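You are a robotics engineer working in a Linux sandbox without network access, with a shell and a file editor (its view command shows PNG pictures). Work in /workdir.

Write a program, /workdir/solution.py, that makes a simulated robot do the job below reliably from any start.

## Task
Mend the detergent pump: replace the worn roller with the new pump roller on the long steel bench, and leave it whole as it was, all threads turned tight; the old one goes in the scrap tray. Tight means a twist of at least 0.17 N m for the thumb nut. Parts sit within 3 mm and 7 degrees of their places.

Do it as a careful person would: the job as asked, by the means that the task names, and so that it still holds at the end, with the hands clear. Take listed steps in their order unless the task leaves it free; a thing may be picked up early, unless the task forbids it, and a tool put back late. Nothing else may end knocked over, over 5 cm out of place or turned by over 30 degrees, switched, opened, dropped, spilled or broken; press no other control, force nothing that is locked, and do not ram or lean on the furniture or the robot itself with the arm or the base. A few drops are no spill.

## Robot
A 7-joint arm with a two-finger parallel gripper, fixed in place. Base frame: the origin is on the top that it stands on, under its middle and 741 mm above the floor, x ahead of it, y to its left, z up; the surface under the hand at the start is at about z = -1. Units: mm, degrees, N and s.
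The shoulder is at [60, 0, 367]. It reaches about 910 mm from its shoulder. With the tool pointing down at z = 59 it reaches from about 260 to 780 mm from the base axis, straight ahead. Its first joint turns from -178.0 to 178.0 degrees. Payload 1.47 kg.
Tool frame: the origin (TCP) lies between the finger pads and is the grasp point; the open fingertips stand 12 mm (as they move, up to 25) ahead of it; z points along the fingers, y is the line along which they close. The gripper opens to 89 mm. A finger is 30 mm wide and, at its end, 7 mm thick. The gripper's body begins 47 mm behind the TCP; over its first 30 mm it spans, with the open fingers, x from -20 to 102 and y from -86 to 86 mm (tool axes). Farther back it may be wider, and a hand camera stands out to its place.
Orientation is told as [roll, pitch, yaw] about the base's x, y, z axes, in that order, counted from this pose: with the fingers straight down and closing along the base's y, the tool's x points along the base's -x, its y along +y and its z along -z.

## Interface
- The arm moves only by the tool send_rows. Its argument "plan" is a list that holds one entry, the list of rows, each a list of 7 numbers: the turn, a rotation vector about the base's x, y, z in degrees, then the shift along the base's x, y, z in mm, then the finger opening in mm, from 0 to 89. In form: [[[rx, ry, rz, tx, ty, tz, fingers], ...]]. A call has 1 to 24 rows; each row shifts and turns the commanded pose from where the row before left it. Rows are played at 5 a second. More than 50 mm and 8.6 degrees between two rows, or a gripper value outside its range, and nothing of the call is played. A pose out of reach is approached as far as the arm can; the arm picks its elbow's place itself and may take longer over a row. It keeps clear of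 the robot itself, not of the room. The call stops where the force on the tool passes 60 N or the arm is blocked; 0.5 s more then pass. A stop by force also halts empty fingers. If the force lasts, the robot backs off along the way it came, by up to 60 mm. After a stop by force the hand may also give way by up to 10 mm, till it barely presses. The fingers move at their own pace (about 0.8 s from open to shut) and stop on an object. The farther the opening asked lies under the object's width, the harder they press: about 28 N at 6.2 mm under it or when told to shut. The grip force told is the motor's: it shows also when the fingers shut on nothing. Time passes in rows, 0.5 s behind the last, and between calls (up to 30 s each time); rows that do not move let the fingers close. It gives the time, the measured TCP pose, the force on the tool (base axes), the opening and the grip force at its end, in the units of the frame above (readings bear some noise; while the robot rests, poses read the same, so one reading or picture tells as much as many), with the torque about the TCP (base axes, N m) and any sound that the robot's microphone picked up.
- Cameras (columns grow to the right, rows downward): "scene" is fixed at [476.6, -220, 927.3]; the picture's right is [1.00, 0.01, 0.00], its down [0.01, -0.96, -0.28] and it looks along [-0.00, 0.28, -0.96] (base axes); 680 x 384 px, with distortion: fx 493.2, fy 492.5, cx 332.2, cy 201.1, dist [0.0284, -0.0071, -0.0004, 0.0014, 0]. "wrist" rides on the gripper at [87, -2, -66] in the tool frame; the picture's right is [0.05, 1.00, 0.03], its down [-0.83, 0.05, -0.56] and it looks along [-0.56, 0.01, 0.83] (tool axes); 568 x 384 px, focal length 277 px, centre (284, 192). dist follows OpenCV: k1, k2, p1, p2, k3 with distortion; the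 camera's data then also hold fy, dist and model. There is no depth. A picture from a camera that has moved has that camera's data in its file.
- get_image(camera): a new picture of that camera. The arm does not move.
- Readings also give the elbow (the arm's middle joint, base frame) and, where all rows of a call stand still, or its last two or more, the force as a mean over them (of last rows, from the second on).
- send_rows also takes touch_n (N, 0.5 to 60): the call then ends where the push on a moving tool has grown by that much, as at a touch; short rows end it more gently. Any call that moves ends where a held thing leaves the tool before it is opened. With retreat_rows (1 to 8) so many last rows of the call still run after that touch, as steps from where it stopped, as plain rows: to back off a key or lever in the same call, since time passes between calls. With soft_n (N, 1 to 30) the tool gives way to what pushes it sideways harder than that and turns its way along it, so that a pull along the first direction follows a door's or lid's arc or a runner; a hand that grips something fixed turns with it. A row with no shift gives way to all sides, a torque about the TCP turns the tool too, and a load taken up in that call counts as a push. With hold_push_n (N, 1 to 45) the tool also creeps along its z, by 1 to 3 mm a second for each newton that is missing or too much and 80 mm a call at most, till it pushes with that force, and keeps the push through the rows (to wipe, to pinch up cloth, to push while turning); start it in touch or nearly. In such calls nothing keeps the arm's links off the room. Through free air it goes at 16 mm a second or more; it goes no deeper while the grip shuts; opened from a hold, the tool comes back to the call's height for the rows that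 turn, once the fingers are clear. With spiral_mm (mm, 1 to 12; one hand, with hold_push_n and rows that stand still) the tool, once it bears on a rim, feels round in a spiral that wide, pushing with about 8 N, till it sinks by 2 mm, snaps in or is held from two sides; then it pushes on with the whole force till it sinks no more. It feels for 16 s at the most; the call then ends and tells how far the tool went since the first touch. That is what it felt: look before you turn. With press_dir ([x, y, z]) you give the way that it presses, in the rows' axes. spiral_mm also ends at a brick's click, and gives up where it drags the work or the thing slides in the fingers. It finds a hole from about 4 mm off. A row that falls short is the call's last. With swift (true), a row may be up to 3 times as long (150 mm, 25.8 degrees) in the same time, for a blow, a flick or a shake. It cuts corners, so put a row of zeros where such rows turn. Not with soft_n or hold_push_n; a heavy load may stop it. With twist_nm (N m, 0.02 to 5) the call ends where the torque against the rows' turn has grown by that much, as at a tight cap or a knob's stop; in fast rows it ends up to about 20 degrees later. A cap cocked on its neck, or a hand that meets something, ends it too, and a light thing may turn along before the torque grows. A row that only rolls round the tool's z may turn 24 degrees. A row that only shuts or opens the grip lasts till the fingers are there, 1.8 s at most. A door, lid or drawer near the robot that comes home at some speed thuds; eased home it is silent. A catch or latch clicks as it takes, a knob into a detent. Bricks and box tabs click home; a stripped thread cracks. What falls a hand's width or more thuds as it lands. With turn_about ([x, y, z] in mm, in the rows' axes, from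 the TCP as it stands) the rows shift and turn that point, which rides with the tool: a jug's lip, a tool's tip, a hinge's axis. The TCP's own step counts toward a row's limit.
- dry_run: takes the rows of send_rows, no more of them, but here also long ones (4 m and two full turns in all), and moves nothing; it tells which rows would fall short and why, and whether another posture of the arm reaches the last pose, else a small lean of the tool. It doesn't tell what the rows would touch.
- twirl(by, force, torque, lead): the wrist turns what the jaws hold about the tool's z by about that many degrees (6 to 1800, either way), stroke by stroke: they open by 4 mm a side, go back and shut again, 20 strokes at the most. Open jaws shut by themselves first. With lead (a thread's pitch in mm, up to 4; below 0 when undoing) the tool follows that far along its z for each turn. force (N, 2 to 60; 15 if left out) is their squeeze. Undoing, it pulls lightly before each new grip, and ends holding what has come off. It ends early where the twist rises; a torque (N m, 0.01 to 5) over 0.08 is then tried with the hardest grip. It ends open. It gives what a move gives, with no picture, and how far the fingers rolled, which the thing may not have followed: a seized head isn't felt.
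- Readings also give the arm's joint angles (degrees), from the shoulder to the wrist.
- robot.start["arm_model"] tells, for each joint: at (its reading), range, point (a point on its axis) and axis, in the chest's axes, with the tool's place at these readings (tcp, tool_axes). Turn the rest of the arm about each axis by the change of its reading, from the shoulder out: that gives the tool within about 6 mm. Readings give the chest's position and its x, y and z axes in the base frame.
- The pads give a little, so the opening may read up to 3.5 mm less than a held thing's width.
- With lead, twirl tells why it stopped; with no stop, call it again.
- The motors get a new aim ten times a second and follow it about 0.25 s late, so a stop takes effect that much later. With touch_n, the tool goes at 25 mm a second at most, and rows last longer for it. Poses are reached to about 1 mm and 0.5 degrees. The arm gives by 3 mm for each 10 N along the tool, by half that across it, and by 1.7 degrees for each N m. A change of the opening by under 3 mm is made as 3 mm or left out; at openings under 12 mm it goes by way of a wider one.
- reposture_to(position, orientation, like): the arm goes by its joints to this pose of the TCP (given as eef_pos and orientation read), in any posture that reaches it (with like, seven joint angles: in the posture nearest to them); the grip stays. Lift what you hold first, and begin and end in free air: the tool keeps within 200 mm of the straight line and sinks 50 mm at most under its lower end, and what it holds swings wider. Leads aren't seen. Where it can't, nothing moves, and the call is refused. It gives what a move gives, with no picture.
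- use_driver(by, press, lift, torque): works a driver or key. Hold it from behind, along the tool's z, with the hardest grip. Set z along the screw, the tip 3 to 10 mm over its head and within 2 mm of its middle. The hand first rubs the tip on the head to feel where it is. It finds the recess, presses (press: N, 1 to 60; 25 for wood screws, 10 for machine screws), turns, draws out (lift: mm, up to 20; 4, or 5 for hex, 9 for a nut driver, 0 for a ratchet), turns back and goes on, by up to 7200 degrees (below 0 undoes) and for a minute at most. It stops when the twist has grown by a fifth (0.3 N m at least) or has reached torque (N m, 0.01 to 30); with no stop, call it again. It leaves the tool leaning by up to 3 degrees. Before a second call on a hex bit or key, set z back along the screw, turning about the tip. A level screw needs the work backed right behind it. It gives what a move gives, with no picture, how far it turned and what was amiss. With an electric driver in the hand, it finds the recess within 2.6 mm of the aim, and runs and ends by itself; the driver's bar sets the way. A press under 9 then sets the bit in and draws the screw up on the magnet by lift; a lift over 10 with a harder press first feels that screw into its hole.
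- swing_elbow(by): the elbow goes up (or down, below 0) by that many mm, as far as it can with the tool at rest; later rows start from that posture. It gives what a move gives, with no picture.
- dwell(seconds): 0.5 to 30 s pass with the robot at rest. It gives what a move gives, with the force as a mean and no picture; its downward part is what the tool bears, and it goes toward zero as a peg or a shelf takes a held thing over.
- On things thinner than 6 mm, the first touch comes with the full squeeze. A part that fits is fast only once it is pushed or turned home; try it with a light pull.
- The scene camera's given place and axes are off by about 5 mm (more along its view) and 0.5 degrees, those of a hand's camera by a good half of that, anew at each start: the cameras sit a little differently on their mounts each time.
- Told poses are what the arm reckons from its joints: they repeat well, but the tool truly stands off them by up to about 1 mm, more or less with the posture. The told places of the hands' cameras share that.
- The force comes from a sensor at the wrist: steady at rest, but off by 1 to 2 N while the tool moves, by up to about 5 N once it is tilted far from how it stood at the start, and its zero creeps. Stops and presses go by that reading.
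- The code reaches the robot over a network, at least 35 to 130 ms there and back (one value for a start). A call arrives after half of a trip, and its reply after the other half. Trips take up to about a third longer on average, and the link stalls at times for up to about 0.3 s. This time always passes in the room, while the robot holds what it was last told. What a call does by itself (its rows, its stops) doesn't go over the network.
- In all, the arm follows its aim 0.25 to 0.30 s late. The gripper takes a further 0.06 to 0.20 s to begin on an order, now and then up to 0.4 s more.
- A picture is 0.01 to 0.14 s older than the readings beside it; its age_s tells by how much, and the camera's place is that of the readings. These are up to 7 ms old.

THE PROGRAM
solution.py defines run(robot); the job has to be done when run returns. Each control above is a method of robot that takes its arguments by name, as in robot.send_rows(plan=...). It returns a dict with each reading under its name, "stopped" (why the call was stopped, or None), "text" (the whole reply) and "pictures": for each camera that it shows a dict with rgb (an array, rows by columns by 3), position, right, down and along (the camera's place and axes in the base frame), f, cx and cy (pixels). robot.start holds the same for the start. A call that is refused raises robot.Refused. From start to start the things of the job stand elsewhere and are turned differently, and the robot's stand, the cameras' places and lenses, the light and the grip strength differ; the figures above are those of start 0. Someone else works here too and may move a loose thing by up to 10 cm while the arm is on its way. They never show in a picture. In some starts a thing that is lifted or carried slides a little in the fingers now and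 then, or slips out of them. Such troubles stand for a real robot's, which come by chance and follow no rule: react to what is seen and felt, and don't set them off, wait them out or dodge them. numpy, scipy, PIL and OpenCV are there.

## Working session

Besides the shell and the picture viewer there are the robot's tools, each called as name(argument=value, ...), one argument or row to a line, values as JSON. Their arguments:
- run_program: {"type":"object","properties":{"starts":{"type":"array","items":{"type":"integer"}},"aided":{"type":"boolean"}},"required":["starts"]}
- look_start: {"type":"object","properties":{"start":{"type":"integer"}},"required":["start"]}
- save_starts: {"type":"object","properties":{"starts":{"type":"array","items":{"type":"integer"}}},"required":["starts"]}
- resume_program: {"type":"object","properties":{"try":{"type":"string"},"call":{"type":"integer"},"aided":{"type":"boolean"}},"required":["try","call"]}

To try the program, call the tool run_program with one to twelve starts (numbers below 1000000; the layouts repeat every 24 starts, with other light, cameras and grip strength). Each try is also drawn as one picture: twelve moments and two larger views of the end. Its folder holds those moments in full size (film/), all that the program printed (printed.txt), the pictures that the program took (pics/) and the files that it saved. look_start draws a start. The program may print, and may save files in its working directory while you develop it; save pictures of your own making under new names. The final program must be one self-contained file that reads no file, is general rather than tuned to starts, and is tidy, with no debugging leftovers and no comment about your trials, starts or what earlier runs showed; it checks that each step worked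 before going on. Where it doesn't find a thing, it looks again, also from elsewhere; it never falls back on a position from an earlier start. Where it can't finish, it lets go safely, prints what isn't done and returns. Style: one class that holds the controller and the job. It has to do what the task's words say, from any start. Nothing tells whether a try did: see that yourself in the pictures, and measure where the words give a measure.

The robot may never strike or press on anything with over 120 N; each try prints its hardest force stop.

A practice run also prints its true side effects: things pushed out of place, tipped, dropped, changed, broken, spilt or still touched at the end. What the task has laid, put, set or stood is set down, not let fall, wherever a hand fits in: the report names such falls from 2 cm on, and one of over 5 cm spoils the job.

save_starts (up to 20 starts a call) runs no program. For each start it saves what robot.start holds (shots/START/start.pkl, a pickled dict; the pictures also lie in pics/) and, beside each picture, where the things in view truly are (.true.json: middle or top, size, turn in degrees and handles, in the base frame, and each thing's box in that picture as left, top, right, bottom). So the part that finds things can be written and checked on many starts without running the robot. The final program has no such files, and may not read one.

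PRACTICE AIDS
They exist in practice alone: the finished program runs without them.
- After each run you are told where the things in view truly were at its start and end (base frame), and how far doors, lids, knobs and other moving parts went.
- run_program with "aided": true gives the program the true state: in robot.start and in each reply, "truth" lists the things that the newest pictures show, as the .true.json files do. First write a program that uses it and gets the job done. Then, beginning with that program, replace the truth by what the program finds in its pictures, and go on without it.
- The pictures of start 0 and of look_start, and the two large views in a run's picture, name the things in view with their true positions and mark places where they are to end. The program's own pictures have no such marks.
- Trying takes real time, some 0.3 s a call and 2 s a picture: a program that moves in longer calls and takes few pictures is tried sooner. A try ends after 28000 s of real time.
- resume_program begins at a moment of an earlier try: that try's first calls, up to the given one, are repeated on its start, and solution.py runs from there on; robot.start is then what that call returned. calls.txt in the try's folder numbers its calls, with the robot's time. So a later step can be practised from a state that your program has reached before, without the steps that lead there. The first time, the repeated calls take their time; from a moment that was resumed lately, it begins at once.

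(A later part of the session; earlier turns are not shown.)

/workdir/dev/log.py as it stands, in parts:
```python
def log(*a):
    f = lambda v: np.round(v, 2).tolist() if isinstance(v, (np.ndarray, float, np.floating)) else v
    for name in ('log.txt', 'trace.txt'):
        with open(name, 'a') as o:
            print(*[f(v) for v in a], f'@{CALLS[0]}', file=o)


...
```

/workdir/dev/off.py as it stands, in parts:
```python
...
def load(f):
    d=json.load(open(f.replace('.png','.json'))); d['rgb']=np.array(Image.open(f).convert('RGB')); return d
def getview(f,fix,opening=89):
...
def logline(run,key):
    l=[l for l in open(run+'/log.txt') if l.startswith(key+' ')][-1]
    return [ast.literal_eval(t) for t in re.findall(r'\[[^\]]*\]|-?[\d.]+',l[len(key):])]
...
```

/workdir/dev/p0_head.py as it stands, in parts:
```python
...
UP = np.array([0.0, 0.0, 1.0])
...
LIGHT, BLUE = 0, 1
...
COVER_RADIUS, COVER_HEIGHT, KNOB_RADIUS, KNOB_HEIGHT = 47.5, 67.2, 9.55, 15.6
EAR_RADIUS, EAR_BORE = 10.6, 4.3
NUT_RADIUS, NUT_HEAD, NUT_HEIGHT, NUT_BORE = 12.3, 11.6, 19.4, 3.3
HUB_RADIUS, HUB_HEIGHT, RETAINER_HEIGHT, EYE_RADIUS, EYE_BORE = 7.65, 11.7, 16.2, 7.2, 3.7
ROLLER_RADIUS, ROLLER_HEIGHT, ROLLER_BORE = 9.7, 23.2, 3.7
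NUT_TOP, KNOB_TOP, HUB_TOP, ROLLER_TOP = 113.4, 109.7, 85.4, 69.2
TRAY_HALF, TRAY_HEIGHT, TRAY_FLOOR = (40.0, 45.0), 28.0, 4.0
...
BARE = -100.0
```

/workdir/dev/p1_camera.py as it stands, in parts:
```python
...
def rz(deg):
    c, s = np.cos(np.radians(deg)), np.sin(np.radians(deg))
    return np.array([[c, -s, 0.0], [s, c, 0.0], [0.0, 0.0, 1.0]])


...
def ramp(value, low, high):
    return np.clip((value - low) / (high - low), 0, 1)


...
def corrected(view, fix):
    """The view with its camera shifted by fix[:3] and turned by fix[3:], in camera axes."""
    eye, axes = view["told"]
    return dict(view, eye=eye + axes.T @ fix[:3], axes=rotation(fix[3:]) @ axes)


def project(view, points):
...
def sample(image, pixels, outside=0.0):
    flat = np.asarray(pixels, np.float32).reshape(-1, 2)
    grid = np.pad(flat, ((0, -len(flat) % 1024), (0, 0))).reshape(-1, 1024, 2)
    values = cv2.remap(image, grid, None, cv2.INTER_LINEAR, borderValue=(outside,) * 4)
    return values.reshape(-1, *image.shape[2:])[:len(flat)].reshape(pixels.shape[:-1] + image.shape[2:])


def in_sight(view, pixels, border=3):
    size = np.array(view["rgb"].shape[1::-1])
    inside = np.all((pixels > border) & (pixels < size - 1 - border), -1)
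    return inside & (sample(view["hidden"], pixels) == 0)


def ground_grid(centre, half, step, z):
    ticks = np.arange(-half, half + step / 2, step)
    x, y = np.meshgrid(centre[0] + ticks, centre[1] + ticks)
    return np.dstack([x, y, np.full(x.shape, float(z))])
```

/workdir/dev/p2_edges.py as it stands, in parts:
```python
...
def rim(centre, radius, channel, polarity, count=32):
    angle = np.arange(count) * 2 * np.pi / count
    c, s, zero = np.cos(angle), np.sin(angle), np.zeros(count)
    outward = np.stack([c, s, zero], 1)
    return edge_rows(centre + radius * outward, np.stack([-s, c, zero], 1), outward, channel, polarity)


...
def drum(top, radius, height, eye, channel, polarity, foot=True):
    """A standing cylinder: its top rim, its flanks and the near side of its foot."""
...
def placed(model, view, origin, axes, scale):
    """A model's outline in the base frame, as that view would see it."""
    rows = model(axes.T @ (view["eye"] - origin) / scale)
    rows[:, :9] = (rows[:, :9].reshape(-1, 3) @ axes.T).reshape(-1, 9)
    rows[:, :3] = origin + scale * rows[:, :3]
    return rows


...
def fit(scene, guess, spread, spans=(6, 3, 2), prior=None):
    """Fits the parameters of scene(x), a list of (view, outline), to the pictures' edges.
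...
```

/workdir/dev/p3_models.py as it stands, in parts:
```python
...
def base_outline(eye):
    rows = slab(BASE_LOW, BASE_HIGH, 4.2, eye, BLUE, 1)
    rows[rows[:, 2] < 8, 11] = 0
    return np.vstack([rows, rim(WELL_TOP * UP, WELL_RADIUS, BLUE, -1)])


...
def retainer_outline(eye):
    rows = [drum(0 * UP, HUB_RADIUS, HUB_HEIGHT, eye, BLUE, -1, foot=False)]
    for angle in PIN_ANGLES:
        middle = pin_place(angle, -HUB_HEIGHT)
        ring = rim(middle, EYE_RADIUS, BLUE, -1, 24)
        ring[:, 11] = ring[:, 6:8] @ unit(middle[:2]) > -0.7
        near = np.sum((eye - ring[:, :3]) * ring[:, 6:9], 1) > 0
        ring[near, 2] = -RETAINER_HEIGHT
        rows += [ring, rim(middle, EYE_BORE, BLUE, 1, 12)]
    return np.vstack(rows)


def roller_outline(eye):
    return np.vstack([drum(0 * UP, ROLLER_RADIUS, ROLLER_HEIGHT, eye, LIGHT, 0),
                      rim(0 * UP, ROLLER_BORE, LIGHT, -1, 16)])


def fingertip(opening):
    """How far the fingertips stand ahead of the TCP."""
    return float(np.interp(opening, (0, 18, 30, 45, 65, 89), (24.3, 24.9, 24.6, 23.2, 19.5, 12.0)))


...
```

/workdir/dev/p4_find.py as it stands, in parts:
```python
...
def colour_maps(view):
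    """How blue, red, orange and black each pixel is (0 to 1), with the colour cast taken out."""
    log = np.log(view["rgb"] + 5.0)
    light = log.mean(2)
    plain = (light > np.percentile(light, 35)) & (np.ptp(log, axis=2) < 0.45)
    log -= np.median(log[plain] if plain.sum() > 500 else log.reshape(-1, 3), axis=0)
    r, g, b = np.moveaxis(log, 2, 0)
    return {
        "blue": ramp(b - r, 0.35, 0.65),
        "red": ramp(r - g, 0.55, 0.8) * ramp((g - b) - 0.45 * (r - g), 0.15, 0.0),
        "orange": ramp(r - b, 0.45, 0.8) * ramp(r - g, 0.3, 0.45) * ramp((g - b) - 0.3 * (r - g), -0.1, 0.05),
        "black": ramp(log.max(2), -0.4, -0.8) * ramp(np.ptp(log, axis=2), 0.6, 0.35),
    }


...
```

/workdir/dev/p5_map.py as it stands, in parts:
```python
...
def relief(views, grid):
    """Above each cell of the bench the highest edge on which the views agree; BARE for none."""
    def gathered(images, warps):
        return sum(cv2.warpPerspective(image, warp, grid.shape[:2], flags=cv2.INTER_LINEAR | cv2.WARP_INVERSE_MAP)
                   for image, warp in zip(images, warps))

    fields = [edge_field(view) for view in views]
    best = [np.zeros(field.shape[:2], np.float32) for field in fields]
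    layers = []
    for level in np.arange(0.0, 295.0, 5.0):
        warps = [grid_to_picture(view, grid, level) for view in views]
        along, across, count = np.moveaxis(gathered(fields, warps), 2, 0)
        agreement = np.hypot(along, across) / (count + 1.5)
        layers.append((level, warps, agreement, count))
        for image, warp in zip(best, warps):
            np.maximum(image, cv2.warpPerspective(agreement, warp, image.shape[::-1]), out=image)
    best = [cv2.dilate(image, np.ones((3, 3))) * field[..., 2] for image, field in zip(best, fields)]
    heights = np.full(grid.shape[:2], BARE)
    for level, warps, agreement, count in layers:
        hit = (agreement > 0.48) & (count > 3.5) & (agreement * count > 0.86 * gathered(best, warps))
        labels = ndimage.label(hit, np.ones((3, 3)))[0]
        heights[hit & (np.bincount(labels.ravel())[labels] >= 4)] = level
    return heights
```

View /workdir/dev/a.png

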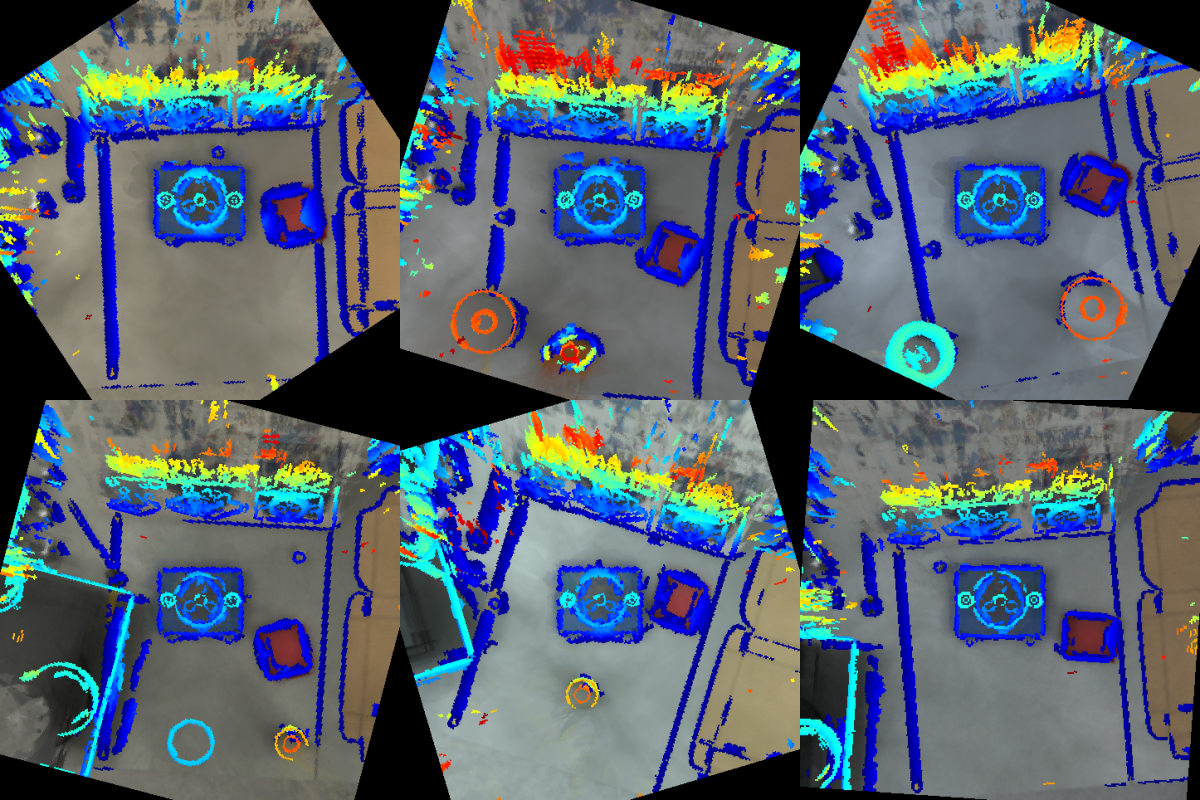

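```bash
cd /workdir && python3 - <<'E'
import json,numpy as np,collections
R=collections.defaultdict(list)
for i in range(40):
    d=json.load(open(f'shots/{i}/pics/000_scene.true.json'))['things']
    n=[t for t in d if t['name']=='thumb nut']; r=[t for t in d if t['name']=='pump roller' and t['centre'][2]<30]
    if len(n)<2 or not r: continue
    s=np.hypot(*(np.subtract(n[0]['centre'],n[1]['centre'])[:2]))/119.2; b=r[0]['foot_top_z'][0]
    yaw=[t for t in d if t['name']=='pump cover'][0]['yaw']
    for t in d:
        if t['name'] in('pump roller','roller retainer','pump cover','worn roller') or (t['name']=='thumb nut' and abs(t['yaw']-yaw)<2):
            R[t['name']+('b' if t is r[0] else '')].append([(t['foot_top_z'][0]-b)/s,(t['foot_top_z'][1]-b)/s,*np.divide(t['size'],s)])
for k,v in R.items(): print(k,len(v),np.round(np.mean(v,0),2),np.round(np.std(v,0),2))
E
python3 - <<'E'
p='/workdir/dev/p0_head.py'; s=open(p).read()
s=s.replace("NUT_TOP, KNOB_TOP, HUB_TOP, ROLLER_TOP = 113.4, 109.7, 85.4, 69.2","NUT_TOP, KNOB_TOP, HUB_TOP, ROLLER_TOP = 112.9, 109.7, 85.4, 69.2\nNOZZLE_Y, PITCH, THREAD = -78.0, 0.8, 4.5")
s=s.replace("EAR_RADIUS, EAR_BORE = 10.6, 4.3","EAR_RADIUS, EAR_BORE = 10.7, 4.1")
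s+='''LEVELS = np.arange(-10.0, 300.0, 10.0)
TIGHT = 0.27
'''
open(p,'w').write(s)
p='/workdir/dev/p3_models.py'; s=open(p).read()
s=s.replace("ring[near, 2] = -RETAINER_HEIGHT","ring[near, 2] -= 2.3")
s=s.replace("drum(0 * UP, ROLLER_RADIUS, ROLLER_HEIGHT, eye, LIGHT, 0)","drum(0 * UP, ROLLER_RADIUS - 0.3, ROLLER_HEIGHT - 1, eye, LIGHT, 0)")
s+='''

def hand_discs(opening):
    """The hand's underside as level discs: x, y, z in the tool frame, and radius."""
    half, tip = opening / 2, fingertip(opening)
    finger = np.array([(-8, half + 3, tip, 8), (8, half + 3, tip, 8), (0, half + 2, 0, 16),
                       (0, half + 18, -15, 18), (0, half + 26, -45, 22)])
    body = [(0, 0, -47, 28), (0, 0, -75, 45), (0, 0, -130, 52), (-38, 0, -88, 22),
            (45, 0, -50, 22), (85, 0, -47, 24), (108, 0, -60, 24)]
    return np.vstack([finger, finger * [1, -1, 1, 1], body])


def make_part(name, outline, colour, radius, height, seat, entry, depth=13.0, period=0, discs=()):
    """A loose part. It is gripped that deep, and meets its pins at the height entry over its seat."""
    return SimpleNamespace(
        name=name, outline=outline, colour=colour, radius=radius, height=height, seat=seat, entry=entry,
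        depth=depth, period=period, discs=np.array([(0, 0, radius), *discs], float),
        where="pump", proud=0.0, top=None, yaw=0.0, spot=None)
'''
open(p,'w').write(s)
p='/workdir/dev/p5_map.py'; s=open(p).read()
s=s.replace('''    return heights
''','''    for level in (45, 130):
        labels = ndimage.label(ndimage.binary_dilation(heights > level, iterations=2))[0] * (heights > level)
        heights[(labels > 0) & (np.bincount(labels.ravel())[labels] < 25)] = BARE
    return heights
''')
open(p,'w').write(s)
p='/workdir/dev/p4_find.py'; s=open(p).read()
s=s.replace('''        "black":''','''        "white": ramp(light - np.log(around + 5.0), 0.0, 0.3) * ramp(np.ptp(log, axis=2), 0.35, 0.2),
        "black":''').replace('''    r, g, b = np.moveaxis(log, 2, 0)
''','''    r, g, b = np.moveaxis(log, 2, 0)
    around = cv2.medianBlur(view["channels"][..., LIGHT].astype(np.uint8), 41)
''').replace("How blue, red, orange and black","How blue, red, orange, white and black")
s+='''

def seen_colour(views, colour, grid):
    """How much of that colour the views agree to see at each point of a level grid."""
    layers = []
    for view in views:
        pixels = project(view, grid)
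        layers.append(np.ma.array(sample(colour_maps(view)[colour], pixels), mask=~in_sight(view, pixels)))
    return np.ma.median(np.ma.stack(layers), axis=0).filled(0).astype(np.float32)


def colour_spots(views, colour, centre, half, radius):
    """Places at the level of centre where a patch of that colour and size shows, the clearest first."""
    step = radius / 6
    grid = ground_grid(centre, half, step, centre[2])
    distance = np.linalg.norm(ground_grid((0, 0), 2 * radius, step, 0), axis=2) / radius
    inside, outside = distance < 1, (distance > 1.4) & (distance < 2)
    score = cv2.filter2D(seen_colour(views, colour, grid), -1, inside / inside.sum() - outside / outside.sum())
    peaks = np.argwhere((score == ndimage.maximum_filter(score, 13)) & (score > 0.12))
    return [grid[i, j] for i, j in sorted(peaks, key=lambda peak: -score[tuple(peak)])]
'''
open(p,'w').write(s)
E
cat > dev/t_find.py <<'E'
exec(open('/workdir/dev/off.py').read())
np.set_printoptions(precision=1,suppress=True)
for s in (33,5,18,20,4,16):
    run=f'runs/010_start{s}'; sh,o,yaw,sc,fix=logline(run,'closed')[:5]; o=np.array(o)
    vs=[getview(f,fix) for f in sorted(glob.glob(run+'/pics/*wrist.png'))[2:15]]
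    t=time.time(); c=colour_spots(vs,'white',o+22*UP,330,9.7); out=[]
    for p in c[:5]:
        x,sh=fit(lambda x:[(v,placed(roller_outline,v,np.array([*x,p[2]]),rz(0),sc)) for v in vs],p[:2],[5,5],(2,2)); out.append(f'{x} {np.median(sh):.2f}')
    print(s,len(c),*out,'tray',colour_spots(vs,'red',o+20*UP,330,42)[:2],round(time.time()-t,1))
E
python3 dev/t_find.py
```

```text
pump rollerb 39 [ 0.   23.06 19.42 19.42 23.03] [0.   0.46 0.23 0.23 0.29]
pump roller 78 [46.04 69.02 19.42 19.42 23.03] [0.5  0.62 0.23 0.23 0.29]
roller retainer 39 [69.02 85.45 53.89 48.69 16.48] [0.62 0.61 0.37 0.32 0.19]
pump cover 39 [ 42.27 110.44 140.28  95.24  68.21] [0.43 0.63 0.61 0.47 0.36]
worn roller 39 [46.04 69.02 19.42 19.42 23.03] [0.5  0.62 0.23 0.23 0.29]
thumb nut 25 [ 93.26 112.31  25.02  25.02  19.45] [0.42 0.49 0.22 0.22 0.21]
33 57 [ 59.5 717.2] 0.87 [ 59.4 800.1] 0.22 [ 85.2 844.5] 0.18 [104.8 894.8] 0.26 [-43.5 404.2] 0.36 tray [array([238.2, 767. ,  19.9])] 2.3
5 61 [ 236.2 -407.6] 0.96 [ 350.  -251.1] 0.50 [ 455.6 -693.4] 0.21 [ 443.4 -639.5] 0.21 [ 418.  -493.8] 0.24 tray [array([ 266.5, -723. ,   12.4])] 2.2
18 60 [ 360.3 -308.9] 0.97 [333.9 -80.1] 0.20 [ 694.6 -383.9] 0.30 [ 726.1 -428.4] 0.23 [ 740.4 -451.8] 0.30 tray [array([ 595.7, -544.5,   13.6])] 2.1
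20 63 [412.4 356.3] 0.89 [-16.1 263.1] 0.30 [174.5 537.1] 0.04 [402.4 413.5] 0.25 [350.7 402.8] 0.25 tray [array([425.7, 186. ,  15.5])] 2.1
4 55 [ 53.9 285.5] 0.90 [-151.   218.9] 0.07 [-228.8  611.5] 0.09 [ 61.9 669.5] 0.15 [ 78.9 718.3] 0.06 tray [array([149.7, 600.2,  14.8])] 2.1
16 51 [283. 358.] 0.92 [722.7 596.3] 0.00 [583. 457.] 0.19 [658.6 580. ] 0.23 [107.6  29.7] 0.08 tray [array([568.8, 249.2,  18. ])] 2.2
```

```bash
cd /workdir && cat > dev/t_geo.py <<'E'
exec(open('/workdir/dev/off.py').read())
np.set_printoptions(precision=2,suppress=True,linewidth=200)
print('knobz knobr knobh nutz1 nutz2 nutr nuth bore wellz wellr studx coverr scale')
for s in (33,5,18,20,4,16):
    run=f'runs/010_start{s}'; sh,o,yaw,sc,fix=logline(run,'closed')[:5]; o=np.array(o)
    fs=sorted(glob.glob(run+'/pics/*wrist.png')); vs=[getview(f,fix) for f in fs[15:19]+fs[1:15:3]]
    def scene(x):
        q=x[10:]
        ms=[lambda e:np.vstack([base_outline(e)[:-32],rim(q[8]*UP,q[9],BLUE,-1)]),lambda e:drum(q[0]*UP,q[1],q[2],e,LIGHT,-1),lambda e:rim((q[0]-q[2])*UP,q[11],LIGHT,0)]
        for sx,z in ((1,q[3]),(-1,q[4])):
            c=np.array([sx*q[10],0,z]); ms.append(lambda e,c=c:np.vstack([drum(c,q[5],q[6],e,LIGHT,-1),rim(c,q[7],LIGHT,-1,16)]))
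        return [(v,placed(m,v,np.array([x[0],x[1],o[2]]),rz(x[2]),x[3])) for v in (corrected(v,x[4:10]) for v in vs) for m in ms]
    x,sh=fit(scene,[*o[:2],yaw,sc,*fix,109.7,9.55,15.6,113.4,113.4,12.3,11.6,3.3,52.3,39.6,59.6,47.5],[3,3,3,.03,2,2,3,.3,.3,.3,.01]+[1]*9+[.01,1],(3,2,2,2))
    print(x[10:],round(x[3],4),round(np.mean(sh),2))
E
python3 dev/t_geo.py
```

```text
knobz knobr knobh nutz1 nutz2 nutr nuth bore wellz wellr studx coverr scale
[109.7    9.44  15.65 113.73 112.51  12.26  11.41   3.11  52.89  39.49  59.6   47.47] 1.0368 0.79
[109.7    9.34  15.54 112.65 114.3   12.19  11.34   2.85  52.84  39.53  59.6   47.47] 1.0335 0.8
[109.7    9.42  15.63 114.29 114.01  12.24  11.5    3.12  53.19  39.62  59.6   47.49] 1.0314 0.82
[109.7    9.42  15.5  112.84 114.08  12.21  11.73   3.09  52.48  39.44  59.6   47.56] 0.9727 0.79
[109.7    9.32  15.42 114.39 112.94  12.1   11.66   2.93  53.1   39.61  59.6   47.54] 0.9594 0.76
[109.7    9.39  15.43 112.83 114.22  12.2   11.5    2.99  53.19  39.67  59.6   47.57] 1.034 0.79
```

```bash
cd /workdir && cat > dev/t_geo2.py <<'E'
exec(open('/workdir/dev/off.py').read())
np.set_printoptions(precision=2,suppress=True,linewidth=200)
for s,p in zip((33,5,18,20,4,16),((59.5,717.2),(236.2,-407.6),(360.3,-308.9),(412.4,356.3),(53.9,285.5),(283,358))):
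    run=f'runs/010_start{s}'; sh,o,yaw,sc,fix=logline(run,'closed')[:5]; o=np.array(o)
    fs=sorted(glob.glob(run+'/pics/*wrist.png')); vs=[getview(f,fix) for f in fs[1:]]
    def scene(x):
        m=lambda e:np.vstack([drum(0*UP,x[3],x[4],e,LIGHT,0),rim(0*UP,x[5],LIGHT,-1,16)])
        return [(v,placed(m,v,x[:3],rz(0),sc)) for v in vs]
    x,sh=fit(scene,[*p,o[2]+22*sc,9.5,22,3.7],[3,3,3,1,1,1],(3,2,2,2))
    print(x[:2],round((x[2]-o[2])/sc,2),x[3:],np.array(sh[-4:]))
E
python3 dev/t_geo2.py
```

```text
[ 60.12 716.76] 22.9 [ 9.31 21.97  3.13] [0.9  0.87 0.87 0.68]
[ 236.12 -408.08] 22.61 [ 9.46 21.57  2.92] [0.89 0.7  0.91 0.56]
[ 360.54 -309.37] 22.67 [ 9.36 21.73  2.97] [0.9  0.71 1.   0.  ]
[412.38 356.28] 22.74 [ 9.43 21.92  2.93] [0.4  0.   0.   0.78]
[ 53.73 285.27] 22.23 [ 9.61 21.68  3.  ] [0.   0.   0.78 0.17]
[283.22 357.85] 22.19 [ 9.36 21.94  2.93] [0.   0.87 0.74 0.17]
```

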